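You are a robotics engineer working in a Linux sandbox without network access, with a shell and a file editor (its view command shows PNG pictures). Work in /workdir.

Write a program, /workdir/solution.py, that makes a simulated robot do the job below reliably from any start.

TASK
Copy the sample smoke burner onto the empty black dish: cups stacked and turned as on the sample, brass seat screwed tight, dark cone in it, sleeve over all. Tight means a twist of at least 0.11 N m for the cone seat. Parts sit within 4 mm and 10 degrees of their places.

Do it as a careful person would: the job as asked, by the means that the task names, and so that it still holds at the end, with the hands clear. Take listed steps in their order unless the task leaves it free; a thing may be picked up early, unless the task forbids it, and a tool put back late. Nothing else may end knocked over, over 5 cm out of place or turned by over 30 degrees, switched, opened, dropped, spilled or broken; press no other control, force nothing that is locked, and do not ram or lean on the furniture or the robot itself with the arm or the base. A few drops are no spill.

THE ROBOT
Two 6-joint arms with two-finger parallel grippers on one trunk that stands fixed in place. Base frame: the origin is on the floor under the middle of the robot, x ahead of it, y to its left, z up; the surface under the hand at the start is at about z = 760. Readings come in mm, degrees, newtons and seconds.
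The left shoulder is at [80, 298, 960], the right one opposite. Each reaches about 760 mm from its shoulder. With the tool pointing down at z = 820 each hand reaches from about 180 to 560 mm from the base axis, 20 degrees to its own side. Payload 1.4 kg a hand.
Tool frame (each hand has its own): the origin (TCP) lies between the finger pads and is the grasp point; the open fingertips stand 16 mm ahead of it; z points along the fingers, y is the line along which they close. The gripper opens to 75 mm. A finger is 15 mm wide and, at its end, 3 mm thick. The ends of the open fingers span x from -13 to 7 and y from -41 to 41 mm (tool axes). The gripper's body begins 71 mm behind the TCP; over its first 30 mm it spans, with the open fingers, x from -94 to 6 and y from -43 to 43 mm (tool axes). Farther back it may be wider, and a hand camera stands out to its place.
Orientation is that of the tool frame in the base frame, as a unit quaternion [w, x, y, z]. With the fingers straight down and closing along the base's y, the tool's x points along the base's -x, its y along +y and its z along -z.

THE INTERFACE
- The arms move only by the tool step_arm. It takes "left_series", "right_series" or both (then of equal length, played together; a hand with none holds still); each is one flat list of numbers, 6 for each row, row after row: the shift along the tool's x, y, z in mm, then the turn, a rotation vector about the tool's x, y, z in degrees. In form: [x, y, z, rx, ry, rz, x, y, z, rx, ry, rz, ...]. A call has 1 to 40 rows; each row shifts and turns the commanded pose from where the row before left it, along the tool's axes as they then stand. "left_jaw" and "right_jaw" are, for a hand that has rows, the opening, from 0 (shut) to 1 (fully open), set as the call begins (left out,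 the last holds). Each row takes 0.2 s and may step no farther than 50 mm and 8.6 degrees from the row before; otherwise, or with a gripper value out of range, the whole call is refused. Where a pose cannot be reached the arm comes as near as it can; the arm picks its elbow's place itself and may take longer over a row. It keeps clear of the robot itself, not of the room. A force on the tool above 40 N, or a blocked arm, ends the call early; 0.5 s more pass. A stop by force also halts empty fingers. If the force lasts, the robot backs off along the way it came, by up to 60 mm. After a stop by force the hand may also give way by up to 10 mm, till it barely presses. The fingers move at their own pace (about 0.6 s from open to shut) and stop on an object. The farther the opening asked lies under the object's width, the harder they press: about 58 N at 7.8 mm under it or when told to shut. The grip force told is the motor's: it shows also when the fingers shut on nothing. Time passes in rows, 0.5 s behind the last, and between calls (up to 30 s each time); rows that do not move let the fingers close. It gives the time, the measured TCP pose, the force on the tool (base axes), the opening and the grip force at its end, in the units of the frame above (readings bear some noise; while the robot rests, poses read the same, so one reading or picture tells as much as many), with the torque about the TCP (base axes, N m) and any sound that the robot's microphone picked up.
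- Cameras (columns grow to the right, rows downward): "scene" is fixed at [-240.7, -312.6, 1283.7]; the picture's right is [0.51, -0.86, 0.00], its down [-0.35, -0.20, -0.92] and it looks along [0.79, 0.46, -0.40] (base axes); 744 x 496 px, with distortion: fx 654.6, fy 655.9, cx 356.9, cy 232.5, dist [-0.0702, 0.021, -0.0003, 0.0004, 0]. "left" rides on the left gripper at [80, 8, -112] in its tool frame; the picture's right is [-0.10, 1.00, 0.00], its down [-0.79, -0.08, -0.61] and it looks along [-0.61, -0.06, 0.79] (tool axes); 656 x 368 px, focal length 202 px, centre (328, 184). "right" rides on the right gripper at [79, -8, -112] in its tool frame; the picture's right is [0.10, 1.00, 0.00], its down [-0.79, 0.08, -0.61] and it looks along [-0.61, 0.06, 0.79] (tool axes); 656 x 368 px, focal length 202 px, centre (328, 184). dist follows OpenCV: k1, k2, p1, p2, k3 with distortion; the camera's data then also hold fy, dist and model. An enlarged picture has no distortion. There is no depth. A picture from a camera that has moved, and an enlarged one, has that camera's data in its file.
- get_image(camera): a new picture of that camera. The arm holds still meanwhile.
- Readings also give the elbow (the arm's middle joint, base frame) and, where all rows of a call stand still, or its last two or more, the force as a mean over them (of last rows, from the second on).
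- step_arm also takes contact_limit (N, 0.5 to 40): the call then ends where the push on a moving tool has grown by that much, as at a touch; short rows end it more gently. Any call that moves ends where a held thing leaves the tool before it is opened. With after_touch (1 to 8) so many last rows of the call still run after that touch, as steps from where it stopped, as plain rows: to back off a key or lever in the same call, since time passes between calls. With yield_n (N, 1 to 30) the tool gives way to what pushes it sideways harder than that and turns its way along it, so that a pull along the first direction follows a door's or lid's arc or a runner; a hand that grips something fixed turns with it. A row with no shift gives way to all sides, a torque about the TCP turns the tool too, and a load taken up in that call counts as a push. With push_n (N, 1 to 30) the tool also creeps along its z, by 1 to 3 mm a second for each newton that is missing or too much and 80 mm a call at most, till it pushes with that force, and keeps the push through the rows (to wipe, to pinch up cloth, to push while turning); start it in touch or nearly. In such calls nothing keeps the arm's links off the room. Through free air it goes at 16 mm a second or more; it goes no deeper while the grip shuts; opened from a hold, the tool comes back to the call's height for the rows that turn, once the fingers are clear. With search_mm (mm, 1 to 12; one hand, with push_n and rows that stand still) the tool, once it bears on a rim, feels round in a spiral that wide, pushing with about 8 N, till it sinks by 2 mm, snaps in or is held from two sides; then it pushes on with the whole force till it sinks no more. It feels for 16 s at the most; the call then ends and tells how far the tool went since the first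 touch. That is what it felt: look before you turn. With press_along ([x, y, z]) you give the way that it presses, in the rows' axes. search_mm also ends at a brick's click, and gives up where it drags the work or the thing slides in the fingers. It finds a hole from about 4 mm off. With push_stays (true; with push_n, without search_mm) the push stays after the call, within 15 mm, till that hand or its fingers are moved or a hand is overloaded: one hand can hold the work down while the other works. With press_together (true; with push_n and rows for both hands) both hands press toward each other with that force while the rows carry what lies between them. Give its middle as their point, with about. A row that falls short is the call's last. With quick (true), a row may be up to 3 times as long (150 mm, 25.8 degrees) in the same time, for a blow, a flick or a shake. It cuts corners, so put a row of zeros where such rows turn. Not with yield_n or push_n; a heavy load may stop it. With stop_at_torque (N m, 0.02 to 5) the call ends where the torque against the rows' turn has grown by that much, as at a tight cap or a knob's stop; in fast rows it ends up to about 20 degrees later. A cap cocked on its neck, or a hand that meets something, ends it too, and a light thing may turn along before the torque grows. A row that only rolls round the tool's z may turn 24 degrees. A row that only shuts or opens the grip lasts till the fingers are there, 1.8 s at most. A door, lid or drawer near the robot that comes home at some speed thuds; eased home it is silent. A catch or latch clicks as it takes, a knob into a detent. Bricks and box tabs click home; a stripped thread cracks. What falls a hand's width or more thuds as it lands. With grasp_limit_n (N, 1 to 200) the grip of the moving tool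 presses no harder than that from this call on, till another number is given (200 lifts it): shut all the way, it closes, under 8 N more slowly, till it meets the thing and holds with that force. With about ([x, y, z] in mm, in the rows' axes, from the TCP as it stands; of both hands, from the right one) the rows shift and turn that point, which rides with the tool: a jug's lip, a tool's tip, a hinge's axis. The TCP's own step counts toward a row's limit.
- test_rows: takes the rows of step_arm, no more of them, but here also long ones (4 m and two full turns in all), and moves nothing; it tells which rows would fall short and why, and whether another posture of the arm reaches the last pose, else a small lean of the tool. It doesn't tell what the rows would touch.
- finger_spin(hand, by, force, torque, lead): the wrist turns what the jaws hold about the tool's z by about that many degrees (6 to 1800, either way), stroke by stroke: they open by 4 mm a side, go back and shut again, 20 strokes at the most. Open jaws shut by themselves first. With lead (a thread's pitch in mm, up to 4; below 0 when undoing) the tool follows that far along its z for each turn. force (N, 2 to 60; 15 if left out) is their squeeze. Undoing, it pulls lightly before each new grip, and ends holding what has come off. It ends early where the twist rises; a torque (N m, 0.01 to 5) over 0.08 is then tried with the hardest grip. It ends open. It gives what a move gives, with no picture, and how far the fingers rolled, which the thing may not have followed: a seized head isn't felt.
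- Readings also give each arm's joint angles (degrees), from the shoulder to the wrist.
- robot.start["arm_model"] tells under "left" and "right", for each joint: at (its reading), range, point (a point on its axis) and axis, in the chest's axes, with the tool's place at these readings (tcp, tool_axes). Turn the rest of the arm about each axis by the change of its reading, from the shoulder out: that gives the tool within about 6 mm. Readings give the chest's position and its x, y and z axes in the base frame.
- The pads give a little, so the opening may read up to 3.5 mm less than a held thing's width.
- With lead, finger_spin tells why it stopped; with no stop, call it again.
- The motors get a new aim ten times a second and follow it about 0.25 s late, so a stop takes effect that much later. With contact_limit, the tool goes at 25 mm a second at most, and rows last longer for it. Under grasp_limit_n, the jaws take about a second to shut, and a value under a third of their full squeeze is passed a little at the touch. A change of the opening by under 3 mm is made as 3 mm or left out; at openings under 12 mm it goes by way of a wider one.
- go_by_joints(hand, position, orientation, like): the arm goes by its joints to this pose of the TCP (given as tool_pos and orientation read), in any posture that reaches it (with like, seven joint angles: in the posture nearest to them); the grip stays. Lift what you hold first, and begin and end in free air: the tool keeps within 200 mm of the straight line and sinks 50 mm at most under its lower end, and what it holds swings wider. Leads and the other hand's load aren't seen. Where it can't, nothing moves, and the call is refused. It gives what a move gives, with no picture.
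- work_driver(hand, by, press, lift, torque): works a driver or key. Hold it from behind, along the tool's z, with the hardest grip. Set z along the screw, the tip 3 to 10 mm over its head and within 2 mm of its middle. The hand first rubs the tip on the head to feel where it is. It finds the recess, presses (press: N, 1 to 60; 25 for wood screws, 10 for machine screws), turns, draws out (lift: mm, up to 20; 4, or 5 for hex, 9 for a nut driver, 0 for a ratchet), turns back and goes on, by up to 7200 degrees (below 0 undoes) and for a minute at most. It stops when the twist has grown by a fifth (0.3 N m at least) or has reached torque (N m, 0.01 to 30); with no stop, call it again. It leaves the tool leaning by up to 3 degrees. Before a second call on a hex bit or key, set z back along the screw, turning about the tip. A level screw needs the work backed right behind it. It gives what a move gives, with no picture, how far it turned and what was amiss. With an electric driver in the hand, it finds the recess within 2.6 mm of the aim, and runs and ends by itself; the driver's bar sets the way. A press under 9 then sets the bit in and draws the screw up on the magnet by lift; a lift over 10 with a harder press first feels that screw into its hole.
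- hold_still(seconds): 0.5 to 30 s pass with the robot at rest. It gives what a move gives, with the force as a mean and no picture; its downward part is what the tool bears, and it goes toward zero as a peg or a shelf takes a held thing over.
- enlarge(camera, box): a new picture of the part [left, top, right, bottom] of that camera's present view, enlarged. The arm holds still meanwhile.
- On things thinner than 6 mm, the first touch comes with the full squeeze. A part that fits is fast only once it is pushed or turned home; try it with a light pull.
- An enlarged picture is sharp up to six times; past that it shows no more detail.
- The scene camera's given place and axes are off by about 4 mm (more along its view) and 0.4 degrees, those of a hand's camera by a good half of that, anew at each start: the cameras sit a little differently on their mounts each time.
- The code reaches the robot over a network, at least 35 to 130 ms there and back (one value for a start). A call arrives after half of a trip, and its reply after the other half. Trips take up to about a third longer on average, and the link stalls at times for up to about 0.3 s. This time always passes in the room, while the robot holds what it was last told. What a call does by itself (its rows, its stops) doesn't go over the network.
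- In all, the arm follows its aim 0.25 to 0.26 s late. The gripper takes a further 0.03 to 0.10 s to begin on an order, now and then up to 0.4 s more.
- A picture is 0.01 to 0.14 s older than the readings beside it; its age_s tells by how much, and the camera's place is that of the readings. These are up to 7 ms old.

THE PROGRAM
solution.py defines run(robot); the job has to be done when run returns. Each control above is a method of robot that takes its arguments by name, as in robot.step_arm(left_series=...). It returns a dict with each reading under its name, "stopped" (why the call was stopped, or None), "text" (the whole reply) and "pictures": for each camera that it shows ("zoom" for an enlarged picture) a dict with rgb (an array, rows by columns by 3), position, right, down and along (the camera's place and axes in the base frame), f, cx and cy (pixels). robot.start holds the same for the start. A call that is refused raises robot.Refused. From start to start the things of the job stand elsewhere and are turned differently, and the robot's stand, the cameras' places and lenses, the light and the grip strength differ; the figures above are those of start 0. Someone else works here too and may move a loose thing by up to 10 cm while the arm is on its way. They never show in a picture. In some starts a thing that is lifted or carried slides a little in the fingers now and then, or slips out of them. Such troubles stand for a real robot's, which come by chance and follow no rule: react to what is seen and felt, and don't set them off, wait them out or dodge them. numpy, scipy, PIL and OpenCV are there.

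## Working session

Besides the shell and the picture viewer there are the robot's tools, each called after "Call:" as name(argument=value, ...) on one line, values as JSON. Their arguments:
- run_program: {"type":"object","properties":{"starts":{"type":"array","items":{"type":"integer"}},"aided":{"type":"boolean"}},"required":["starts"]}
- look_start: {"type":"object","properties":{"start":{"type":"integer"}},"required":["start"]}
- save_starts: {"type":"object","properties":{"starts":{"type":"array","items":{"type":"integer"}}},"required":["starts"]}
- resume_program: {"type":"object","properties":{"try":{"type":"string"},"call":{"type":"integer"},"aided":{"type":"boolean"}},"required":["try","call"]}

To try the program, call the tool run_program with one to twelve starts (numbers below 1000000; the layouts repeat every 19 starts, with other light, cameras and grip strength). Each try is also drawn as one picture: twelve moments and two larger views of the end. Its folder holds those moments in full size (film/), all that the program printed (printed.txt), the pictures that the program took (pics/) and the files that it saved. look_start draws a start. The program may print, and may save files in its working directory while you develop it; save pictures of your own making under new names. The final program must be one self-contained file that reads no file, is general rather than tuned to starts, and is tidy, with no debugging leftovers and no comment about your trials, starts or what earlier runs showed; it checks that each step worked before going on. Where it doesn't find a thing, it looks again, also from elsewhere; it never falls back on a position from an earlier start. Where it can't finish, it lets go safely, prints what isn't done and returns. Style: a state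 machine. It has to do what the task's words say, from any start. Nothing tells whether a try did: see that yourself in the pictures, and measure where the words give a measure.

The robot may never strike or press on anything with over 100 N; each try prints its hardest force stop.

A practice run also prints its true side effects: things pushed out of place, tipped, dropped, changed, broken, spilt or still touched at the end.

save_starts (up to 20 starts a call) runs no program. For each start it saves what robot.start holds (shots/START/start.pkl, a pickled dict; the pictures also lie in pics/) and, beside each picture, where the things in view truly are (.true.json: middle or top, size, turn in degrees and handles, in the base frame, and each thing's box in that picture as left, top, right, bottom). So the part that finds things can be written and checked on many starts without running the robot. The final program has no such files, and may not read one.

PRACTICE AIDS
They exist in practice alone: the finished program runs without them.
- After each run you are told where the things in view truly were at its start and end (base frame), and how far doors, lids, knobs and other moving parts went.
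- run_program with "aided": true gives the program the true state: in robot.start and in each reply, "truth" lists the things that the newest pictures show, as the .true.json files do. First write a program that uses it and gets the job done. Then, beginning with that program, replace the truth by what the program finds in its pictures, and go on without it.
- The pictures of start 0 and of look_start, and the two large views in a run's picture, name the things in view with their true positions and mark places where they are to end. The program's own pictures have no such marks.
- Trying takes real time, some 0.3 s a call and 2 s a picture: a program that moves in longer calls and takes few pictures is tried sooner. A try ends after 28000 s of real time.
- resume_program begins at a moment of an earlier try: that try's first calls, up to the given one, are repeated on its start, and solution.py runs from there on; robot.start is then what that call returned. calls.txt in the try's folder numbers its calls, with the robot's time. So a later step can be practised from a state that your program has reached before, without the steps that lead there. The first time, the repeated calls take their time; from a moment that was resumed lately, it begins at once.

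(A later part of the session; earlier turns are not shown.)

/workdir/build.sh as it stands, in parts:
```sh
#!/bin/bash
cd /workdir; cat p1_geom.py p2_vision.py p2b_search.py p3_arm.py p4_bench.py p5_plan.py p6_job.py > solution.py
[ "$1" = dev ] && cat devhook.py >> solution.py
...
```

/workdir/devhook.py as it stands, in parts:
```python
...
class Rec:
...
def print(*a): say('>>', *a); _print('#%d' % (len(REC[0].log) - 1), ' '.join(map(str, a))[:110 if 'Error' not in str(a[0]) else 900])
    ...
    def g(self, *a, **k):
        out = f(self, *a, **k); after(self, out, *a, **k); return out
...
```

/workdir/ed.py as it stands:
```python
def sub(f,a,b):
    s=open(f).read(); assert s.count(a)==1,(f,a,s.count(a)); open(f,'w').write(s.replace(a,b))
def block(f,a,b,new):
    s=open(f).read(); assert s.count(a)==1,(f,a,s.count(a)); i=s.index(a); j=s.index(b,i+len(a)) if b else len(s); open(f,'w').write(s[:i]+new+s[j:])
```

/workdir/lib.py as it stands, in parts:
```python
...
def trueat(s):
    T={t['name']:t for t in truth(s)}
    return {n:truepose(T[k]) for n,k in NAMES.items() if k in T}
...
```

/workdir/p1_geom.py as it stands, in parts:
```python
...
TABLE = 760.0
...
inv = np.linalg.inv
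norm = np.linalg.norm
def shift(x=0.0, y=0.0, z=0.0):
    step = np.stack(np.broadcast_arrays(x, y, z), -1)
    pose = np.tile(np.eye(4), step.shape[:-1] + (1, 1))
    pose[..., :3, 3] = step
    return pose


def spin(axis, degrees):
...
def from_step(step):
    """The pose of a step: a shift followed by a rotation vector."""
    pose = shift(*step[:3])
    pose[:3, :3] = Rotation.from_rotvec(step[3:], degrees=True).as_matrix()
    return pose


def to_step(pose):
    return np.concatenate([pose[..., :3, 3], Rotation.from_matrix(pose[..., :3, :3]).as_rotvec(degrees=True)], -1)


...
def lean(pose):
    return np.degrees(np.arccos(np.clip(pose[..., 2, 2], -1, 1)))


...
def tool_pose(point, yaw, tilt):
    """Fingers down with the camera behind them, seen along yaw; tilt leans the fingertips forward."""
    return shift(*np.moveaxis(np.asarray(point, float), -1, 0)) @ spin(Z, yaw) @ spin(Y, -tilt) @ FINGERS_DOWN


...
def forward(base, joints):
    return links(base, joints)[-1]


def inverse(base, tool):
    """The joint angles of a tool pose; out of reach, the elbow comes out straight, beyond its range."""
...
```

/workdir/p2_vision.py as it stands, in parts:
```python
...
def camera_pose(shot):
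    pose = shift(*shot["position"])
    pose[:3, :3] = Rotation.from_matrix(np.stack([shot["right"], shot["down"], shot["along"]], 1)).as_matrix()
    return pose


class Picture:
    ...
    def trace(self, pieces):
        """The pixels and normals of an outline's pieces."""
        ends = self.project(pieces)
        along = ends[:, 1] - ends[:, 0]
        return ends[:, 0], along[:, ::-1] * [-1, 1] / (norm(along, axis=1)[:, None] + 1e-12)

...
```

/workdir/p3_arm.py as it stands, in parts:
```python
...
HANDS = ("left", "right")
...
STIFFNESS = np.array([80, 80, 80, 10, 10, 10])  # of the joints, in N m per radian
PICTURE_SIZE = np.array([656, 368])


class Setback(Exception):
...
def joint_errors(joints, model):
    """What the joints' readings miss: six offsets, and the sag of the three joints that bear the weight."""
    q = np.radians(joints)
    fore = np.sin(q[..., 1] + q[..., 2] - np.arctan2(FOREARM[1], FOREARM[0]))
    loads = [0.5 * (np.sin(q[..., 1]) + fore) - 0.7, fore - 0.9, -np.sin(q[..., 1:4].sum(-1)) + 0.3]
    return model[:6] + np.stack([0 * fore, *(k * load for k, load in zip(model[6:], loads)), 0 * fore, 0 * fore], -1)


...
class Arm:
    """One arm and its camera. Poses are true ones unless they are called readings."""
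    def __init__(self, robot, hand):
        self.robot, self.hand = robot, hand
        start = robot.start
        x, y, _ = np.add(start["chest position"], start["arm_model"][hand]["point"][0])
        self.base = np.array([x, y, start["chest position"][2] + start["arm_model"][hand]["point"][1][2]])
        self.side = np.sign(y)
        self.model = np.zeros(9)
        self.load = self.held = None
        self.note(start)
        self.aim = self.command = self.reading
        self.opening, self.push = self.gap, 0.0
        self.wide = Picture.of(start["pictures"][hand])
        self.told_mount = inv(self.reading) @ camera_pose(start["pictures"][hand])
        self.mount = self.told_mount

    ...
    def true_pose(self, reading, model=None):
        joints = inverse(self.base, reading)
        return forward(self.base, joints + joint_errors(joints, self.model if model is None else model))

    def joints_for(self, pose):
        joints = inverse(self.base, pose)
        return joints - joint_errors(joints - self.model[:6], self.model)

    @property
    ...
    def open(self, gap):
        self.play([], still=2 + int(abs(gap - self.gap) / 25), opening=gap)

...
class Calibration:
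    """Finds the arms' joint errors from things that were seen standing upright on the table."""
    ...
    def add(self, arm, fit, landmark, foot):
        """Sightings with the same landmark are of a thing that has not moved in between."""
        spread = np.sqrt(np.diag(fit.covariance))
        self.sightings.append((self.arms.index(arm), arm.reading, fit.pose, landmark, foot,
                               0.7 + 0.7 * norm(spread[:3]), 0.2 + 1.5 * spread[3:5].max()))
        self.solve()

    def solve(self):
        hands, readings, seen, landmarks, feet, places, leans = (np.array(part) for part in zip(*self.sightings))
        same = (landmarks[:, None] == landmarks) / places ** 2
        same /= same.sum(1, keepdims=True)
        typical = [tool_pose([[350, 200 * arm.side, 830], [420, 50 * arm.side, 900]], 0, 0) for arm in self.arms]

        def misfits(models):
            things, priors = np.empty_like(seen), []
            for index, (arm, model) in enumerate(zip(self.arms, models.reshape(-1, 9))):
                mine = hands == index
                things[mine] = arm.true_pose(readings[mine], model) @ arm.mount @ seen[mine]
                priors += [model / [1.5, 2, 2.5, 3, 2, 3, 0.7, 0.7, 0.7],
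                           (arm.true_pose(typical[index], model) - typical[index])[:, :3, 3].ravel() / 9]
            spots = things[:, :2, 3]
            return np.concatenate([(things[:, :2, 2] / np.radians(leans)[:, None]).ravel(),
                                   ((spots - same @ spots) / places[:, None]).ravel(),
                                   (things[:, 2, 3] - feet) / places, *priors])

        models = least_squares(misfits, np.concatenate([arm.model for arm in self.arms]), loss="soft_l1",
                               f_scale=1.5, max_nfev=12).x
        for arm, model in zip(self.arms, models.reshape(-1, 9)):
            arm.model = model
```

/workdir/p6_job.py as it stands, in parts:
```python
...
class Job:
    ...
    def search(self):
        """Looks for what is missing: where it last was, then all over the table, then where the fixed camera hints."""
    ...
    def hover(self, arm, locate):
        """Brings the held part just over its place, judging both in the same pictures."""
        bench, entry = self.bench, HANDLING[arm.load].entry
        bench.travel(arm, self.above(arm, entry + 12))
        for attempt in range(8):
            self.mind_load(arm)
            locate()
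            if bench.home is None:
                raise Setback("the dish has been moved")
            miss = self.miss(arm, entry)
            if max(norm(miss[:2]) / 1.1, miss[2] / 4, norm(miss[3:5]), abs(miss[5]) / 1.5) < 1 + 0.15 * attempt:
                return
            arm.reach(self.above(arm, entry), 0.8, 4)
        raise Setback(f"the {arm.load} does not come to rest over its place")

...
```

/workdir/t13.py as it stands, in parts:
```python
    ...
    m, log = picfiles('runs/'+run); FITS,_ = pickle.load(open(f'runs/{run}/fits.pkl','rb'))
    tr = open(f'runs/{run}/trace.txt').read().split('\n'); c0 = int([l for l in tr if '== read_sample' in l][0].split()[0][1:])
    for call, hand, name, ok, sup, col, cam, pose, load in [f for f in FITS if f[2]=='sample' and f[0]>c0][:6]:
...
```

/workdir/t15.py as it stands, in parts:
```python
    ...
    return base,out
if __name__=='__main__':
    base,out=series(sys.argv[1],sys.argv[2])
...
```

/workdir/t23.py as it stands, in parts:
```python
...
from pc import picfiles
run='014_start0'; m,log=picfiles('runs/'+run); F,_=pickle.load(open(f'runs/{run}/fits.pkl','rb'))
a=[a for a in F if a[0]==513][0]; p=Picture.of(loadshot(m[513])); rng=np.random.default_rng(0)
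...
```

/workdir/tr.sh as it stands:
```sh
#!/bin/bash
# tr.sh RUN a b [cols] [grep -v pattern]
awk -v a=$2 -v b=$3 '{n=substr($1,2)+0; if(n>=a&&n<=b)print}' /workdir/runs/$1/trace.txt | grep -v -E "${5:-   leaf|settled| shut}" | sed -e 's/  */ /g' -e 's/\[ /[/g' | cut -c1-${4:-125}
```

View /workdir/v/m.png

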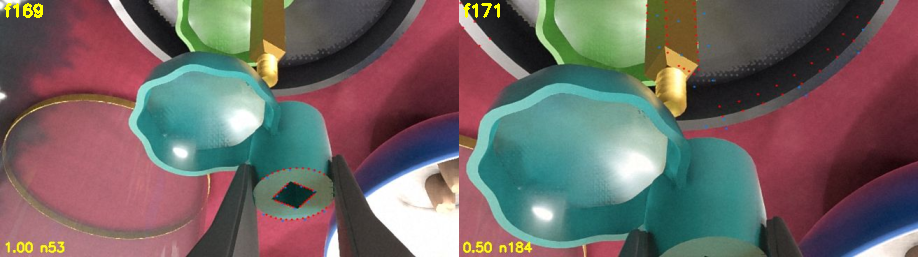

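```bash
cd /workdir && ./tr.sh 016_start7 0 88 135 "   leaf|settled| shut|cand" | tail -42; ./tr.sh 016_start7 2400 2505 100 | grep -E "==|>>|lower|stroke|spot|grip"; tail -1 runs/016_start7/trace.txt | cut -c1-400
```

```text
#26 l teal cup OK sup 0.95 n82 col 1.00 d [-4.7 -2.5 0.4 0.3] at [353.6 148.9 760.4] h -174 lean 0.2 
#27 l pink cup OK sup 0.99 n82 col 0.60 d [-2.2 2.6 0.2 0.6] at [312.0 35.7 760.2] h -88 lean 0.1 
#29 l sleeve OK sup 0.86 n156 col 0.78 d [1.5 -1.0 -1.4 0.0] at [423.5 -213.0 758.6] h 0 lean 0.1 
#30 l green cup OK sup 0.99 n82 col 1.00 d [0.2 -0.2 0.5 7.2] at [314.2 -36.2 760.5] h 7 lean 0.1 
#35 r dish OK sup 0.58 n207 col 0.81 d [-0.3 1.2 -1.2 -0.7] at [415.7 -74.8 758.8] h -1 lean 1.3 
#38 r dish OK sup 0.93 n210 col 0.82 d [-4.0 -3.3 -3.8 -3.9] at [432.0 -67.2 756.2] h -5 lean 2.4 
#39 r sleeve OK sup 0.87 n162 col 0.66 d [-5.7 -2.2 -2.0 0.1] at [422.8 -216.1 758.0] h 0 lean 0.3 
#40 r green cup OK sup 0.96 n82 col 0.91 d [1.5 1.3 1.1 -0.8] at [320.1 -37.7 761.1] h -83 lean 0.4 
#41 r pink cup OK sup 0.95 n58 col 0.58 d [1.1 2.0 0.8 -0.6] at [315.8 34.0 760.8] h -89 lean 0.5 
#43 r sample OK sup 0.91 n168 col 0.51 d [2.1 2.0 -1.4 -0.0] at [492.1 170.0 782.6] h -0 lean 0.2 
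#45 r dish OK sup 0.98 n205 col 0.73 d [-3.8 3.9 -5.1 -2.2] at [432.8 -33.8 754.9] h -1 lean 1.2 
#46 r sample OK sup 0.96 n26 col 0.00 d [-1.6 0.4 -0.1 -0.0] at [494.6 177.8 783.9] h 1 lean 0.2 
#47 r sleeve OK sup 0.73 n197 col 0.72 d [-1.7 1.9 -2.7 -0.0] at [437.9 -205.3 757.3] h 3 lean 0.3 
#48 r green cup OK sup 0.96 n82 col 0.75 d [-0.3 -0.9 0.9 -0.1] at [328.4 -31.2 760.9] h -82 lean 0.5 
#49 r pink cup OK sup 0.99 n82 col 0.56 d [0.9 -0.9 2.0 -0.0] at [322.5 38.9 762.0] h -88 lean 0.6 
#52 r dish OK sup 0.99 n210 col 0.61 d [-1.3 -0.4 0.1 -0.5] at [443.1 -30.8 760.1] h 0 lean 0.6 
#53 r sample OK sup 0.84 n148 col 0.60 d [1.0 1.2 -2.2 0.0] at [497.9 178.5 781.8] h 1 lean 0.3 
#54 r sleeve OK sup 0.78 n113 col 0.27 d [-1.1 -0.2 -2.0 -0.0] at [437.0 -205.9 758.0] h 3 lean 0.3 
#55 r green cup OK sup 0.98 n82 col 0.88 d [0.6 0.5 0.1 -0.1] at [327.9 -31.9 760.1] h -83 lean 0.4 
#56 r teal cup OK sup 1.00 n82 col 0.60 d [-3.2 2.7 0.8 -0.1] at [359.6 150.1 760.8] h -174 lean 0.3 
#57 r pink cup OK sup 0.98 n82 col 0.71 d [-0.4 0.6 0.2 0.1] at [322.0 39.5 760.2] h -88 lean 0.4 
#58 == read_sample t 44
#61 l sample OK sup 0.95 n143 col 0.47 d [-5.8 -6.8 -1.2 0.0] at [491.6 172.2 782.8] h 1 lean 0.4 
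#64 l sample OK sup 0.87 n159 col 0.47 d [-0.2 -0.4 1.0 0.0] at [491.4 171.8 785.0] h 1 lean 0.8 
#67 l sample OK sup 0.90 n144 col 0.47 d [0.4 -1.4 -0.5 0.0] at [491.8 170.4 783.5] h 1 lean 0.9 
#68 == read_dish t 58
#72 r dish OK sup 0.98 n310 col 0.70 d [-1.5 2.8 0.3 0.3] at [442.1 -28.3 760.3] h 0 lean 0.3 
#75 r dish OK sup 0.93 n301 col 0.60 d [0.9 -1.2 -0.4 -0.2] at [444.7 -30.4 759.6] h 0 lean 0.3 
#75 == fetch t 72
#75 grip green cup left tilt 20
#78 l green cup NO sup 0.20 n82 col 0.53 d [4.9 -7.0 2.7 0.0] at [321.1 -37.9 762.7] h -82 lean 0.2 
#79 l green cup OK sup 0.95 n82 col 1.00 d [4.6 -14.0 3.4 0.4] at [314.1 -38.6 763.4] h -82 lean 0.7 
#79 == fetch t 86
#79 grip green cup right tilt 20
#82 r green cup NO sup 0.25 n82 col 0.41 d [11.1 -0.7 -3.3 0.3] at [315.5 -52.1 756.7] h -82 lean 0.2 
#83 r green cup OK sup 0.96 n82 col 1.00 d [-7.2 15.7 0.5 -0.0] at [329.3 -31.7 760.5] h -82 lean 0.1 
#83 == fetch t 100
#83 grip green cup left tilt 20
#86 l green cup NO sup 0.16 n82 col 0.00 d [3.9 10.5 4.1 0.1] at [340.2 -34.1 764.1] h -82 lean 0.1 
#87 l green cup OK sup 0.96 n82 col 1.00 d [7.7 -16.3 0.7 0.1] at [314.2 -41.6 760.7] h -82 lean 0.5 
#87 == fetch t 114
#87 grip green cup right tilt 20
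#2411 lower 0.0 [442.5 -25.6 825.5] down 2.4
#2413 == check_part t 9149
#2415 == fetch t 9149
#2415 grip seat left tilt 20
#2431 == start_seat t 9173
#2434 >> start_seat: cannot see how the seat is held
#2434 == recover t 9177
#2437 == set_aside t 9180
#2437 spot [347.4 184.5 760.0] 20.0
#2443 lower -0.6 [348.6 182.6 758.4] down 4.5
#2445 == fetch t 9195
#2445 grip seat left tilt 20
#2457 == start_seat t 9207
#2471 lower 2.5 [443.1 -27.5 857.1] down 5.9
#2472 >> start_seat: the seat does not go onto the stud
#2472 == recover t 9222
#2475 == start_seat t 9226
#2500 lower -0.1 [441.6 -25.7 854.3] down 2.9
#2503 == screw t 9251 turned 100 idle []
#2503 stroke right [20, np.float64(100.0), 120]
#2503 >> screw: the left arm has no clear way
#2503 == recover t 9251
#2505 == screw t 9253 turned 100 idle []
#2505 stroke right [20, np.float64(100.0), 120]
#2505 >> screw: the left arm has no clear way
#2505 == recover t 9253
#2513 design [('green cup', np.float64(-89.17442995579937)), ('teal cup', np.float64(180.82557004420065)), ('pink cup', np.float64(90.82557004420063))] models [array([ 2.7,  1.1, -0.0,  1.9, -0.4, -0.8, -0.2, -0.3, -2.1]), array([ 2.7,  0.3,  0.0, -4.4, -0.3,  5.7,  0.8, -0.7, -0.2])] real 6900 s
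```

```bash
cd /workdir && cat > t16.py <<'E'
from lib import *
import sys,re
class R:
    def __init__(s,st): s.start=st
def load(run):
    L=pickle.load(open(f'runs/{run}/log.pkl','rb')); F,_=pickle.load(open(f'runs/{run}/fits.pkl','rb'))
    st=dict(L[0][2]); st['pictures']={k:dict(v,rgb=np.zeros((368,656,3),np.uint8)) for k,v in st['pictures'].items()}
    arms={h:Arm(R(st),h) for h in HANDS}; out=[]
    for call,h,name,ok,sup,col,cam,pose,ld in F:
        shot=list(L[call][2]['pictures'].values())[0]; out.append((call,h,name,ok,sup,camera_pose(shot)@inv(arms[h].told_mount),cam,pose,ld))
    # mounts: camera = true_pose(reading, model0) @ mount at first fit
    for h in HANDS:
        f=next(o for o in out if o[1]==h); arms[h].mount=inv(arms[h].true_pose(f[5]))@f[6]
    return arms,out,L
if __name__=='__main__':
  for run in sys.argv[1:]:
    s=int(run.split('start')[1]); T=trueat(s%19); arms,out,L=load(run)
    tr=open(f'runs/{run}/trace.txt').read(); first=int(re.search(r'#(\d+) == fetch',tr).group(1))
    print(run, re.search(r'models (.*) real',tr).group(1).replace('array','').replace(' ',''))
    for h in HANDS:
        a=arms[h]; S=[o for o in out if o[1]==h and o[3] and o[4]>.7 and o[0]<first+6 and o[2] in T and o[2] not in('sample','seat','cone')]
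        rd_=np.array([o[5] for o in S]); P=np.array([o[7] for o in S]); G=np.array([T[o[2]][:3,3] for o in S])
        def res(m):
            W=a.true_pose(rd_,m)@a.mount@P
            return np.r_[(W[:,:3,3]-G).ravel(), np.degrees(W[:,:2,2]).ravel()*2, m/[3,3,3,4,4,4,1,1,1]]
        m=least_squares(res,np.zeros(9),loss='soft_l1').x; W=a.true_pose(rd_,m)@a.mount@P; e=norm(W[:,:3,3]-G,axis=1)
        on=np.array([(o[6]@o[7])[:3,3] for o in S])-G
        print('  ',h[0],len(S),'model',m.round(1),'res med %.1f max %.1f'%(np.median(e),e.max()),'online last',on[-3:].mean(0).round(0),'mount',to_step(inv(a.told_mount)@a.mount).round(1))
E
python3 t16.py 016_start{4,5,6,7,8,9,10,11,12,13,14,15} | sed -e 's/  */ /g' -e 's/\[ /[/g'
```

```text
016_start4 [([-0.1,0.2,0.3,0.8,2.6,2.4,0.3,0.1,-0.7]),([-0.1,0.2,0.4,-0.5,1.6,0.6,0.8,0.1,-0.3])]
 l 18 model [-0.2 0.5 0.1 0.3 2.4 2.1 -0.4 0.1 -0.5] res med 2.0 max 4.9 online last [-5. 4. 1.] mount [2.6 2.1 -0.6 -0. -0. -0. ]
 r 16 model [-0.6 0.3 0.6 -0.5 1.6 0.3 2. 0.2 -0.4] res med 1.9 max 4.2 online last [-6. 2. 1.] mount [-0. -0.9 -1.1 0. 0. 0. ]
016_start5 [([0.6,-0.2,0.9,-0.4,-2.3,0.1,2.0,0.0,-0.9]),([-1.1,0.0,0.7,1.3,0.7,0.8,0.8,-0.2,-0.0])]
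 l 11 model [1.2 0.1 0.6 0. -2.2 0.1 2.2 -0.1 -2.2] res med 1.0 max 4.1 online last [-5. -4. -2.] mount [-0.8 2.2 2. -0. -0.1 -0.1]
 r 16 model [-0.8 1.3 -1.1 1.4 0.7 1.1 -0.6 1.8 -0.3] res med 3.8 max 7.3 online last [-9. -7. 0.] mount [2.9 1.6 -1. -0. -0. -0.1]
016_start6 [([-0.9,-0.2,1.1,-0.9,-0.1,-0.5,0.7,-0.0,-0.9]),([-1.1,-0.2,1.5,1.8,0.1,1.5,1.6,0.1,-0.1])]
 l 11 model [0.1 0. 0.8 -0.8 -0. -0.2 1.1 -0. -0.9] res med 1.4 max 4.2 online last [-5. -0. -1.] mount [0.8 -0.6 -3.5 0. -0.1 -0.1]
 r 22 model [-1.2 1.8 -1. 1.9 0.1 2.1 -0.1 0.3 -0.7] res med 3.6 max 10.7 online last [-13. -7. 2.] mount [-0.6 -1.5 -2.1 -0.1 0. 0. ]
016_start7 [([2.7,1.1,-0.0,1.9,-0.4,-0.8,-0.2,-0.3,-2.1]),([2.7,0.3,0.0,-4.4,-0.3,5.7,0.8,-0.7,-0.2])]
 l 9 model [1. 1.4 -0.2 1.4 -0.7 -0.8 -0.9 0.1 -2.1] res med 2.7 max 13.3 online last [-3. -0. 1.] mount [-0.7 -0.3 1.4 -0. -0. -0.1]
 r 15 model [2. -1.5 2.4 -3.9 -0.7 3.8 6.4 -0. 1.2] res med 2.6 max 7.7 online last [7. 8. 0.] mount [-1.5 3.5 -1.2 0.1 -0. 0. ]
016_start8 [([1.4,0.3,0.9,1.3,-2.5,-0.8,0.7,0.3,-0.7]),([0.2,-0.1,1.1,-0.2,1.1,4.9,2.0,-0.5,-0.2])]
 l 17 model [2. 0.8 0.5 0.8 -2.6 -1.6 0.3 -0.1 -0.8] res med 3.4 max 4.9 online last [-12. -1. -1.] mount [-0.7 -0.9 -0.2 0. -0.1 -0.1]
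 r 21 model [-0.4 0.6 0.1 0. 1.3 4.8 1. -0.3 -1. ] res med 3.0 max 6.1 online last [-9. 0. 0.] mount [3.9 0.1 -1.1 0.1 0. -0. ]
016_start9 [([-0.7,-0.6,1.3,-1.2,1.9,0.9,1.1,0.3,-0.3]),([0.5,0.4,0.2,-0.6,0.8,5.0,2.7,0.0,0.0])]
 l 20 model [-0.5 -0.5 1.2 -1.4 1.6 0.8 1.2 1.3 -0.1] res med 2.1 max 4.3 online last [-4. 3. 1.] mount [0.6 0.5 2.9 0. 0. 0. ]
 r 14 model [0.6 0.6 0.1 -0.4 0.6 4.7 2.9 0. 0.1] res med 2.2 max 6.6 online last [-1. -1. -4.] mount [-0.1 0.6 -0. -0. 0. 0. ]
016_start10 [([2.2,0.0,1.1,0.4,-0.4,1.6,1.1,-0.1,-0.4]),([2.4,-0.3,0.9,-4.7,-0.9,2.6,1.2,-0.1,-0.7])]
 l 18 model [1.1 0.5 0.4 0.3 -0.6 0.8 0.4 0.4 -0.7] res med 3.0 max 5.7 online last [-3. 9. 0.] mount [3.1 1.3 -3.9 -0.1 -0. -0.1]
 r 18 model [2.7 -1.7 3. -4.9 -1.4 -0.1 4.4 -0.7 2.3] res med 2.6 max 6.4 online last [7. 7. 0.] mount [-0.8 1. -1.4 0.1 0. -0. ]
016_start11 [([-0.5,-0.2,0.7,-1.2,0.4,0.9,0.6,0.4,-0.4]),([-1.2,-0.4,1.3,-0.5,2.5,1.3,2.0,-1.1,-0.9])]
 l 20 model [-0.4 -0.9 1.2 -1.2 0.4 1.2 0.1 0. -0.2] res med 1.2 max 4.2 online last [1. -0. 0.] mount [-0. 1.7 -2.1 -0.1 -0.1 -0.1]
 r 18 model [-1.2 0. 1.1 -0.3 2.6 1.6 2.9 -1.5 -1.8] res med 1.7 max 3.0 online last [-1. -0. 1.] mount [-1.6 -1.3 -2. -0. 0. 0. ]
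016_start12 [([-0.2,0.6,0.9,-0.0,0.5,-3.2,-0.2,-0.2,0.1]),([-2.1,-0.5,1.3,-0.7,-0.9,3.6,1.7,-0.3,-0.5])]
 l 10 model [1. -1.5 4. 0.2 0.2 -2.4 5.2 0.1 -0.3] res med 4.0 max 15.7 online last [14. 9. -4.] mount [-1.4 0.4 1.4 0. 0. 0. ]
 r 18 model [0.3 0.4 0.1 -0.5 -0.7 3.3 0.7 0.4 -0.3] res med 2.2 max 4.7 online last [4. -17. 2.] mount [-0. -3.1 -0.4 -0.1 -0.1 -0.2]
016_start13 [([-1.7,-0.9,1.3,-4.4,-0.0,1.7,1.3,-0.3,-0.6]),([-3.0,-0.0,1.1,0.8,2.3,-1.7,3.4,0.2,-0.1])]
 l 15 model [-0.7 -2.8 3.7 -4.3 -0.1 2.6 4.5 0.1 0.2] res med 2.6 max 5.6 online last [4. -12. 1.] mount [-2.3 0.6 -3.5 -0.1 0.1 0.2]
 r 17 model [-1.5 1. 0.1 1. 2.3 -1.2 3.1 -0.1 -2.2] res med 3.3 max 7.7 online last [1. -12. -0.] mount [-1.2 3.4 0.1 -0.1 -0. -0. ]
016_start14 [([3.0,-0.2,1.5,1.2,2.2,-0.9,1.3,-0.7,-1.1]),([3.2,-0.4,0.4,-5.8,0.1,-2.4,1.6,-0.3,-0.7])]
 l 13 model [0.2 0.6 0.3 0.6 2. -0.8 -0.1 -0. 0.1] res med 3.7 max 8.1 online last [-13. 4. -1.] mount [-2.6 2.2 -1.2 -0. -0. -0. ]
 r 20 model [2.1 -2.8 3.6 -5. -0.3 -3.8 7.4 -0. -0.4] res med 5.9 max 10.6 online last [5. 19. -0.] mount [-0.9 -2.8 -3.8 -0. 0. 0. ]
016_start15 [([-2.0,-0.2,0.5,-2.8,-0.2,0.5,1.2,-0.4,-0.4]),([-2.1,1.4,-0.5,3.9,-1.9,2.5,0.6,0.1,-0.1])]
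 l 13 model [-0.7 -1.5 2.2 -2.8 -0.2 1.7 3.7 0. 0.1] res med 1.5 max 5.8 online last [8. -0. 0.] mount [1.2 2. -3.7 -0. -0.1 -0.1]
 r 18 model [-0.9 2.9 -2. 3.1 -1.6 3.1 -1.1 1.1 -0.2] res med 7.8 max 15.1 online last [-4. -11. -1.] mount [0.1 0.9 -3.1 -0.1 -0. -0.1]
```

```bash
cd /workdir && cat > t17.py <<'E'
from t16 import *
D=[]
for s in range(4,16):
    run=f'016_start{s}'; T=trueat(s); arms,out,L=load(run)
    tr=open(f'runs/{run}/trace.txt').read(); m=re.search(r'#(\d+) == start_seat',tr); last=min(int(m.group(1)) if m else 170,400)
    for h in HANDS:
        a=arms[h]; taken=set(); S=[]
        # last direction of each joint before each call
        dirs={}; d=np.zeros(6); q0=inverse(a.base,rd(L[0][2],h))
        for i,(n,k,r) in enumerate(L[:last+1]):
            if h+'_tool_pos' in r:
                q=inverse(a.base,rd(r,h)); d=np.clip(d+(q-q0)/0.3,-1,1); q0=q
            dirs[i]=d
        for o in out:
            if o[8]: taken.add(o[8])
            if o[1]==h and o[3] and o[4]>.8 and o[0]<last and o[2] in T and o[2] not in('sample','seat','cone') and o[2] not in taken and not o[8] and norm(((o[6]@o[7])-T[o[2]])[:2,3])<28: S.append(o)
        D.append((s,h,a,inverse(a.base,np.array([o[5] for o in S])),np.array([o[7] for o in S]),np.array([T[o[2]][:3,3] for o in S]),np.array([dirs[o[0]] for o in S]),[o[2] for o in S]))
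def world(a,q,P,dr,m,ex):
    e=joint_errors(q,m[:9]); base=a.base; M=a.mount; i=9; sc=1
    for t in ex:
        if t=='base': base=base+m[i:i+3]; i+=3
        if t=='gain': e=e+m[i:i+6]*(q-[0,30,90,60,0,0])/60; i+=6
        if t=='back': e=e+m[i:i+6]*dr; i+=6
        if t=='mrot': M=M@from_step(np.r_[0,0,0,m[i:i+3]]); i+=3
        if t=='scale': P=P.copy(); P[:,:3,3]*=1+m[i]/100; i+=1
        if t=='flex56':
            Tq=forward(a.base,q); g=-Tq[:,2,:3]; e=e+np.c_[0*q[:,:4],m[i]*np.sin(np.radians(q[:,4])),m[i+1]*g[:,1]]; i+=2
        if t=='tilt': i+=2
    W=forward(base,q+e)@M@P
    if 'tilt' in ex: W=shift(*base)@spin(X,m[-2])@spin(Y,m[-1])@shift(*-base)@W
    return W
N={'base':[5]*3,'gain':[1]*6,'back':[.5]*6,'mrot':[.5]*3,'scale':[1],'flex56':[1,1],'tilt':[.7,.7]}
if __name__=='__main__':
  for ex in ([],['base'],['gain'],['back'],['mrot'],['scale'],['flex56'],['tilt']):
    E=[];A=[];Ms=[]
    for s,h,a,q,P,G,dr,nm in D:
        pr=np.r_[[3,3,3,4,4,4,1.5,1.5,1.5],sum([N[t] for t in ex],[])]
        def res(m):
            W=world(a,q,P,dr,m,ex); return np.r_[(W[:,:3,3]-G).ravel(), np.degrees(W[:,:2,2]).ravel()*2, m/pr]
        m=least_squares(res,np.zeros(len(pr)),loss='soft_l1').x; W=world(a,q,P,dr,m,ex); E+=list(norm(W[:,:3,3]-G,axis=1)); A+=list(lean(W)); Ms.append(m)
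    Ms=np.array(Ms); print(ex,len(E),'med %.2f p90 %.2f lean %.2f'%(np.median(E),np.percentile(E,90),np.median(A)),'mean',Ms.mean(0)[9 if ex else 0:].round(1),'sd',Ms.std(0)[9 if ex else 0:].round(1))
E
python3 t17.py
```

```text
[] 504 med 1.87 p90 5.24 lean 0.38 mean [ 0.3  0.2  0.6 -0.5  0.2  1.   1.3  0.  -0.7] sd [1.3 1.4 1.5 2.3 1.4 2.2 2.2 1.3 1.4]
['base'] 504 med 1.04 p90 2.35 lean 0.31 mean [ 3.2  0.6 -3.3] sd [11.6  3.9  3.5]
['gain'] 504 med 1.17 p90 3.42 lean 0.33 mean [-0.8  0.4 -0.3  0.2 -0.2 -0.1] sd [1.3 1.  0.6 0.6 0.8 0.5]
['back'] 504 med 1.48 p90 4.16 lean 0.31 mean [-0.3  0.  -0.  -0.  -0.1  0.1] sd [0.3 0.2 0.2 0.1 0.1 0.2]
['mrot'] 504 med 1.60 p90 4.76 lean 0.39 mean [-0.1 -0.1  0.2] sd [0.3 0.4 0.8]
['scale'] 504 med 1.58 p90 4.25 lean 0.36 mean [0.5] sd [1.1]
['flex56'] 504 med 1.66 p90 5.03 lean 0.39 mean [ 0.4 -0.1] sd [1.3 0.2]
['tilt'] 504 med 1.35 p90 3.75 lean 0.31 mean [ 0.1 -1. ] sd [0.6 1. ]
```

```bash
cd /workdir && cat > t18.py <<'E'
from t17 import *
for ex in (['base'],['base','back'],['base','gain'],['base','tilt'],['base','mrot'],['base','scale']):
    E=[];A=[];Ms=[]
    for s,h,a,q,P,G,dr,nm in D:
        pr=np.r_[[3,3,3,4,4,4,1.5,1.5,1.5],sum([N[t] for t in ex],[])]; pr[9]=12
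        def res(m):
            W=world(a,q,P,dr,m,ex); return np.r_[(W[:,:3,3]-G).ravel(), np.degrees(W[:,:2,2]).ravel()*2, m/pr]
        m=least_squares(res,np.zeros(len(pr)),loss='soft_l1').x; W=world(a,q,P,dr,m,ex); E+=list(norm(W[:,:3,3]-G,axis=1)); A+=list(lean(W)); Ms.append(m)
        if ex==['base']: print(s,h[0],a.base.round(0),m.round(1),'%.1f'%np.median(norm(W[:,:3,3]-G,axis=1)))
    Ms=np.array(Ms); print(ex,len(E),'med %.2f p90 %.2f lean %.2f'%(np.median(E),np.percentile(E,90),np.median(A)),'mean',Ms.mean(0)[12 if ex[1:] else 0:].round(1),'sd',Ms.std(0)[12 if ex[1:] else 0:].round(1))
E
python3 t18.py | sed -e 's/  */ /g' -e 's/\[ /[/g'
```

```text
4 l [60. 300. 960.] [-0.6 -0.8 0.7 1.5 2.6 2.6 1.2 -0.2 -0.7 7.5 -2.9 -4.8] 0.9
4 r [60. -300. 960.] [-0.7 -0.1 0.4 0.1 1.7 0.6 1.5 0.3 -0.6 1.1 0.4 -2.9] 1.5
5 l [60. 300. 960.] [0.8 -0.2 0.7 0.5 -2.1 0.6 3.1 -0.1 -2.2 3.3 0.1 -1.2] 1.0
5 r [60. -300. 960.] [-0.4 -1. 1.2 1.9 0.8 0.7 2.1 -0.1 -0. 12. 2. -4.7] 1.4
6 l [60. 300. 960.] [1.2 0.2 0.3 -0. 0. -1.2 1.4 -0.1 -2.6 -2.8 -6.5 -1.3] 0.8
6 r [60. -300. 960.] [-0.1 -0.9 1.3 3. 0.3 1.2 2.8 -0.8 -0.3 16.6 2.4 -5.9] 1.3
7 l [60. 300. 960.] [1.1 0.3 1.8 0.8 -0.7 -0.9 1.4 -0.4 -0.4 7.7 -2.7 1.8] 0.3
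7 r [60. -300. 960.] [0.1 0.1 -0. -4.1 -0.3 5.6 1.3 -0.6 -0.4 -17.5 4.8 -1.4] 0.4
8 l [60. 300. 960.] [0.8 -0.7 1.2 2.1 -2.4 -0.5 2.2 -0.7 -0.5 11.6 -0.1 -5.5] 1.3
8 r [60. -300. 960.] [-0.3 -0.7 1. 0.9 1.2 4.6 2.9 -1.4 -1.2 6.9 3.8 -5. ] 2.0
9 l [60. 300. 960.] [-0.6 -1.2 1.3 -0.4 1.8 0.9 2.5 -0.3 -0.6 2.9 -3.2 -4.1] 0.9
9 r [60. -300. 960.] [-0.7 0.4 0.6 -0.1 0.9 6.1 4. 0.1 -2.4 -0.6 7.2 -0.3] 1.6
10 l [60. 300. 960.] [-0.2 -0.8 1.6 1.1 -0.4 1.7 2.8 -1.3 -0.5 11.9 0.5 -3.5] 1.2
10 r [60. -300. 960.] [0.2 -0.6 1.6 -5. -0.9 2.1 1.5 0.3 -0.3 -14.5 5.5 0.9] 1.3
11 l [60. 300. 960.] [-0. -0.4 0.3 -0.6 0.4 0.8 0.6 0.3 -0.8 -2.9 -1.2 -2.6] 1.1
11 r [60. -300. 960.] [-0.7 -0.6 0.8 0.6 2.6 1.3 2.5 -2.7 -1.1 4. -0.7 -4.4] 1.4
12 l [60. 300. 960.] [-1.6 -2.8 2.7 4.7 -0.4 -0.1 7.7 -1.6 0.3 27.8 2.9 -15.1] 1.8
12 r [60. -300. 960.] [-0.1 -0.8 0.6 0.6 -0.8 3.4 2.2 -1.3 -0.7 3.6 6. -5.3] 1.6
13 l [60. 300. 960.] [0.1 -1.4 1.6 -4. -0.2 1.8 2.2 -0.5 -0.6 -11.5 -0.2 -1.7] 0.8
13 r [60. -300. 960.] [-0.9 -0.1 0.6 1.6 2.4 -1.6 4.2 1.3 -1.6 8.1 -0.9 -3.6] 2.2
14 l [60. 300. 960.] [0. -0.7 1.2 2.3 2. -0.8 2.6 -2.4 -1. 10.8 -6.8 -5.6] 1.0
14 r [60. -300. 960.] [0.1 -0.3 1.2 -6.5 0.2 -2.3 1.8 0.2 -0.8 -21.9 -2.8 3.9] 0.8
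15 l [60. 300. 960.] [0.2 -0.3 0.1 -2.2 -0.4 0.6 1.2 0.4 -1. -8.7 -0.3 -1.8] 0.9
15 r [60. -300. 960.] [-0.2 -0.9 2.1 3.8 -1.4 2.8 3. 0.5 -0.7 23.3 8.8 -4.5] 2.2
['base'] 504 med 1.04 p90 2.34 lean 0.31 mean [-0.1 -0.6 1. 0.1 0.3 1.3 2.4 -0.5 -0.9 3.3 0.7 -3.3] sd [0.6 0.6 0.6 2.7 1.4 2.1 1.4 0.9 0.7 11.8 3.9 3.5]
['base', 'back'] 504 med 0.80 p90 2.13 lean 0.24 mean [-0.2 0. -0. -0. -0.1 0. ] sd [0.1 0.1 0.2 0.1 0. 0.1]
['base', 'gain'] 504 med 0.90 p90 2.22 lean 0.27 mean [-0.3 0.6 -0.3 -0. -0.1 0.1] sd [0.3 0.5 0.3 0.5 0.5 0.2]
['base', 'tilt'] 504 med 0.75 p90 1.54 lean 0.19 mean [-0. -0.8] sd [0.5 0.5]
['base', 'mrot'] 504 med 0.91 p90 2.35 lean 0.30 mean [-0. -0. -0.1] sd [0.1 0.2 0.2]
['base', 'scale'] 504 med 1.03 p90 2.23 lean 0.31 mean [0.2] sd [0.3]
```

```bash
cd /workdir && cat > t18.py <<'E'
from t17 import *
def wd(a,q,P,dr,m,v):
    e=joint_errors(q,m[:9]); base=a.base
    if 'k' in v: e=e+np.c_[m[-1]*dr[:,0],0*q[:,1:]]
    W=forward(base,q+e)
    if 'tcp' in v:
        e2=e.copy(); e2[:,3:]-=m[3:6]; W[:,:3,3]=forward(base,q+e2)[:,:3,3]
    if 'b' in v: W=shift(*m[9:12])@W
    if 'y' in v: W=shift(*base)@spin(Y,m[12])@shift(*-base)@W
    if 'x' in v: W=shift(*base)@spin(X,m[13])@shift(*-base)@W
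    if 'g' in v: W=W@shift(*m[14:17])
    return W@a.mount@P
for v in (['tcp'],['tcp','y'],['b'],['tcp','b'],['b','y'],['b','y','x'],['tcp','b','y','x'],['b','y','x','k'],['b','y','x','g']):
    E=[];A=[];Ms=[];Tp=[]
    for s,h,a,q,P,G,dr,nm in D:
        pr=np.r_[3,3,3,4,4,4,2,2,2,15,8,6,1,1,3,3,3,.3]
        def res(m):
            W=wd(a,q,P,dr,m,v); return np.r_[(W[:,:3,3]-G).ravel(), np.degrees(W[:,:2,2]).ravel()*2, m/pr]
        m=least_squares(res,np.zeros(len(pr)),loss='soft_l1').x; W=wd(a,q,P,dr,m,v); E+=list(norm(W[:,:3,3]-G,axis=1)); A+=list(lean(W)); Ms.append(m)
        ty=tool_pose([[400,200*a.side,850]],0,0); Tp.append((wd(a,inverse(a.base,ty),inv(a.mount),np.zeros((1,6)),m,v)-ty)[0,:3,3])
    Ms=np.array(Ms); print(v,'med %.2f p90 %.2f lean %.2f'%(np.median(E),np.percentile(E,90),np.median(A)),'tcp err',np.mean(Tp,0).round(1),np.std(Tp,0).round(1),'\n   mean',Ms.mean(0).round(1),'\n   sd',Ms.std(0).round(1))
E
python3 t18.py | sed -e 's/  */ /g' -e 's/\[ /[/g'
```

```text
['tcp'] med 2.20 p90 5.54 lean 0.36 tcp err [-1.5 1.8 -4.1] [2.4 7.3 2.9] 
 mean [0.3 0.5 0.2 -0.5 0.2 0.9 1.1 0.6 -0.6 0. 0. 0. 0. 0. 0. 0. 0. 0. ] 
 sd [1.1 0.4 0.9 2.1 1.4 2.3 1.9 1.3 1.3 0. 0. 0. 0. 0. 0. 0. 0. 0. ]
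['tcp', 'y'] med 1.67 p90 4.39 lean 0.30 tcp err [-1.4 1.6 -2.3] [2.2 6.2 1.5] 
 mean [0.2 1.3 0.2 -0.7 0.2 1. 0.1 1.2 -0.5 -0. 0. 0. -1. 0. 0. 0. 0. 0. ] 
 sd [0.9 0.9 0.9 2. 1.6 2.2 1.2 1.4 1.4 0. 0. 0. 1. 0. 0. 0. 0. 0. ]
['b'] med 1.05 p90 2.33 lean 0.30 tcp err [-0.6 0.4 -3.5] [1.4 2.9 1.2] 
 mean [-0.1 -0.6 1. 0.1 0.3 1.3 2.6 -0.5 -0.9 3.3 0.7 -3.5 0. 0. 0. 0. 0. 0. ] 
 sd [0.7 0.7 0.7 2.7 1.4 2.1 1.5 1. 0.8 11.9 4.1 3.7 0. 0. 0. 0. 0. 0. ]
['tcp', 'b'] med 1.48 p90 3.58 lean 0.30 tcp err [-2. 0.9 -3.4] [2.9 4.2 1.8] 
 mean [0.1 -0.3 1.2 -0.6 0.2 1. 2.3 0.5 -0.5 4.1 0. -0.6 0. 0. 0. 0. 0. 0. ] 
 sd [0.6 1.4 2.1 1.8 1.4 2.2 2.7 2.2 0.8 8.7 2.9 6.2 0. 0. 0. 0. 0. 0. ]
['b', 'y'] med 0.77 p90 1.65 lean 0.21 tcp err [-0.7 0.5 -2.1] [1.1 3.1 0.9] 
 mean [-0.1 0.4 0.8 -0.2 0.3 1.2 1.1 0.2 -0.5 1.1 0.7 -3.2 -1. 0. 0. 0. 0. 0. ] 
 sd [0.4 0.5 0.5 2.6 1.5 2. 0.5 0.4 0.5 10.6 3.1 3.4 0.5 0. 0. 0. 0. 0. ]
['b', 'y', 'x'] med 0.73 p90 1.53 lean 0.20 tcp err [-0.4 0.5 -1.2] [0.9 3.2 1.4] 
 mean [-0.1 0. 0.8 -0.2 0.3 1.2 0.8 0.2 -0.4 1.2 0.6 -2.9 -0.9 -0. 0. 0. 0. 0. ] 
 sd [0.6 0.7 0.5 2.6 1.6 2.1 0.5 0.5 0.4 10.7 3.1 3.4 0.5 0.5 0. 0. 0. 0. ]
['tcp', 'b', 'y', 'x'] med 1.22 p90 2.91 lean 0.25 tcp err [-1.1 0.9 -1.4] [1.9 4.2 1.5] 
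 mean [0.1 0.1 0.8 -0.3 0.3 1. 0.9 0.5 -0.1 1.9 0.3 -2.4 -0.9 -0.1 0. 0. 0. 0. ] 
 sd [0.5 0.7 1.8 1.9 1.8 2.1 1.8 1.7 0.9 7.1 2.2 4. 0.9 0.6 0. 0. 0. 0. ]
['b', 'y', 'x', 'k'] med 0.69 p90 1.49 lean 0.19 tcp err [-0.4 0.4 -1.3] [1. 3.1 1.1] 
 mean [-0.1 0.1 0.6 -0.2 0.3 1.2 0.6 0.3 -0.4 0.5 0.5 -2.6 -0.8 -0.1 0. 0. 0. -0.1] 
 sd [0.5 0.7 0.5 2.6 1.6 2.1 0.6 0.5 0.4 10.7 2.9 3.4 0.4 0.5 0. 0. 0. 0. ]
['b', 'y', 'x', 'g'] med 0.69 p90 1.45 lean 0.20 tcp err [-0.5 0.5 -1.3] [1.2 3.2 1.1] 
 mean [-0.1 -0. 0.8 -0.1 0.3 1.2 0.9 0.1 -0.4 1.5 0.9 -3. -0.8 -0. 0.3 -0.2 -0. 0. ] 
 sd [0.6 0.7 0.5 2.6 1.6 2.1 0.7 0.4 0.4 10.4 3.1 3. 0.4 0.5 0.4 0.7 1. 0. ]
```

```bash
cd /workdir && python3 - <<'E'
from ed import *
f='p3_arm.py'
sub(f,'''    return model[:6] + np.stack([0 * fore, *(k * load for k, load in zip(model[6:], loads)), 0 * fore, 0 * fore], -1)
''','''    return model[:6] + np.stack([0 * fore, *(k * load for k, load in zip(model[6:9], loads)), 0 * fore, 0 * fore], -1)


def footing(base, model):
    """How an arm's foot is shifted and tilted from where it is said to be."""
    return shift(*base) @ from_step(np.r_[model[9:], 0]) @ shift(*-base)
''')
sub(f,'''PICTURE_SIZE = np.array([656, 368])
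''','''PICTURE_SIZE = np.array([656, 368])
ERROR_SPREAD = np.array([0.8, 0.8, 1.0, 3, 2, 2.5, 1, 0.6, 0.7, 15, 6, 6, 0.7, 1.0])  # of an arm's model of errors
''')
sub(f,'self.model = np.zeros(9)','self.model = 0 * ERROR_SPREAD')
sub(f,'''        joints = inverse(self.base, reading)
        return forward(self.base, joints + joint_errors(joints, self.model if model is None else model))
''','''        joints, model = inverse(self.base, reading), self.model if model is None else model
        return footing(self.base, model) @ forward(self.base, joints + joint_errors(joints, model))
''')
sub(f,'''        joints = inverse(self.base, pose)
        return joints - joint_errors(joints - self.model[:6], self.model)
''','''        joints = inverse(self.base, inv(footing(self.base, self.model)) @ pose)
        return joints - joint_errors(joints - joint_errors(joints, self.model), self.model)
''')
sub(f,'''models.reshape(-1, 9))):
                mine''','''models.reshape(2, -1))):
                mine''')
sub(f,'''                priors += [model / [1.5, 2, 2.5, 3, 2, 3, 0.7, 0.7, 0.7],
                           (arm.true_pose(typical[index], model) - typical[index])[:, :3, 3].ravel() / 9]
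''','''                priors += [model / ERROR_SPREAD,
                           (arm.true_pose(typical[index], model) - typical[index])[:3, 3] / [2.5, 4, 3]]
''')
sub(f,'typical = [tool_pose([[350, 200 * arm.side, 830], [420, 50 * arm.side, 900]], 0, 0) for arm in self.arms]','typical = [tool_pose([400, 200 * arm.side, 850], 0, 0) for arm in self.arms]')
sub(f,'for arm, model in zip(self.arms, models.reshape(-1, 9)):','for arm, model in zip(self.arms, models.reshape(2, -1)):')
E
cat > t19.py <<'E'
from t16 import *
import time
from types import SimpleNamespace as NS
res=[]
for s in range(4,16):
    run=f'016_start{s}'; T=trueat(s); arms,out,L=load(run); C=Calibration(list(arms.values()))
    tr=open(f'runs/{run}/trace.txt').read(); first=int(re.search(r'#(\d+) == fetch',tr).group(1))
    S=[o for o in out if o[3] and o[4]>.7 and o[0]<first and o[2] in T and o[2] not in('sample','seat','cone')]
    t=time.process_time(); pred=[]
    for o in S:
        a=arms[o[1]]; pred.append(norm(((a.true_pose(o[5])@a.mount@o[7])-T[o[2]])[:3,3]))
        C.add(a,NS(pose=o[7],covariance=np.diag([.2,.2,.4,.1,.1,.1])**2),o[2],TABLE)
    t=time.process_time()-t
    S2=[o for o in out if o[3] and o[4]>.8 and first<=o[0]<first+150 and o[2]=='dish']
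    e=lambda S:np.array([((arms[o[1]].true_pose(o[5])@arms[o[1]].mount@o[7])-T[o[2]])[:3,3] for o in S])
    E=e(S); print(s,len(S),'t %.1f'%t,'fit med %.1f max %.1f'%(np.median(norm(E,axis=1)),norm(E,axis=1).max()),*[e([o for o in S if o[1]==h]).mean(0).round(0) for h in HANDS],'later',*[e([o for o in S2 if o[1]==h] or S[:1]).mean(0).round(0) for h in HANDS],'pred max %.0f'%max(pred))
E
python3 t19.py | sed -e 's/  */ /g' -e 's/\[ /[/g'
```

```text
4 32 t 7.3 fit med 168.5 max 264.5 [14. -213. -1.] [35. 127. 6.] later [30. -197. -9.] [37. 124. 25.] pred max 374
5 24 t 5.5 fit med 314.1 max 500.2 [-200. -353. 44.] [-34. -20. -7.] later [-284. -406. 70.] [-10. 156. -18.] pred max 397
6 30 t 7.0 fit med 55.0 max 94.4 [-11. 36. -21.] [47. -33. -8.] later [-5. 26. 10.] [37. -19. 1.] pred max 212
7 22 t 4.9 fit med 145.8 max 180.5 [52. -62. -6.] [12. 153. 10.] later [54. -68. -5.] [-16. 147. 7.] pred max 316
8 36 t 8.0 fit med 158.4 max 557.8 [104. 108. 32.] [8. -7. -28.] later [-135. 13. -27.] [141. 38. 3.] pred max 361
9 31 t 6.4 fit med 225.1 max 349.5 [-135. -105. -104.] [-112. 99. 82.] later [-141. 24. -118.] [-266. 22. -163.] pred max 362
10 33 t 6.9 fit med 130.0 max 190.6 [17. -120. -15.] [-56. 108. -3.] later [4. -142. -13.] [6. 112. 1.] pred max 373
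11 35 t 7.8 fit med 196.1 max 283.0 [10. -236. -13.] [35. 161. -12.] later [-11. -254. -10.] [28. 160. 7.] pred max 290
12 25 t 5.6 fit med 34.8 max 90.5 [41. 16. -7.] [-12. -10. -3.] later [32. -41. 19.] [11. -19. 23.] pred max 134
13 30 t 7.0 fit med 388.5 max 598.1 [108. 52. -8.] [-211. 269. -6.] later [26. -156. -27.] [8. -34. -4.] pred max 498
14 30 t 6.4 fit med 81.9 max 264.1 [12. 66. -16.] [-51. -88. -16.] later [10. 53. 6.] [14. -60. 6.] pred max 379
15 28 t 5.8 fit med 275.9 max 497.6 [150. 114. 36.] [-197. 242. -14.] later [171. 161. 36.] [-12. 236. 0.] pred max 410
```

```bash
cd /workdir && sed -i 's/a=arms\[o\[1\]\]; pred/a=arms[o[1]]; a.reading=o[5]; pred/' t19.py && python3 t19.py | sed -e 's/  */ /g' -e 's/\[ /[/g'
```

```text
4 32 t 4.3 fit med 1.3 max 3.0 [0. -0. -0.] [0. -0. -0.] later [1. 0. 1.] [2. 1. 2.] pred max 25
5 24 t 3.5 fit med 1.3 max 4.6 [-1. -0. -0.] [-1. -0. -0.] later [-2. -0. -0.] [1. -1. 2.] pred max 16
6 30 t 4.2 fit med 1.3 max 3.0 [-0. 1. 0.] [-1. 1. -0.] later [-2. 0. 0.] [-0. 1. 2.] pred max 18
7 22 t 3.2 fit med 3.6 max 15.4 [0. -4. -1.] [0. -4. -0.] later [5. -13. -6.] [1. -5. 1.] pred max 29
8 36 t 4.9 fit med 1.6 max 4.4 [0. -1. -0.] [0. -1. 0.] later [1. -2. 2.] [2. -2. 1.] pred max 18
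9 31 t 4.4 fit med 1.9 max 5.1 [-1. 0. 0.] [-0. 0. -0.] later [0. 1. 0.] [-1. 2. -1.] pred max 22
10 33 t 4.7 fit med 3.3 max 5.1 [-1. -3. -0.] [-1. -3. 0.] later [-0. -3. 3.] [0. -1. 1.] pred max 27
11 35 t 4.8 fit med 1.6 max 3.0 [-0. 1. -0.] [0. 1. -0.] later [1. 2. 2.] [2. 1. 3.] pred max 12
12 25 t 3.7 fit med 3.0 max 7.2 [0. -2. -0.] [0. -3. 0.] later [4. -4. -5.] [1. -3. 2.] pred max 36
13 30 t 4.3 fit med 2.1 max 4.6 [-0. 1. -0.] [-0. 2. -0.] later [1. 2. 0.] [-0. 1. -0.] pred max 22
14 30 t 4.3 fit med 1.9 max 4.4 [0. -2. -0.] [0. -2. 0.] later [1. -3. 2.] [2. -1. 1.] pred max 33
15 28 t 4.4 fit med 1.8 max 14.5 [-1. 1. -0.] [-1. 1. -1.] later [2. 1. 3.] [2. 5. 3.] pred max 30
```

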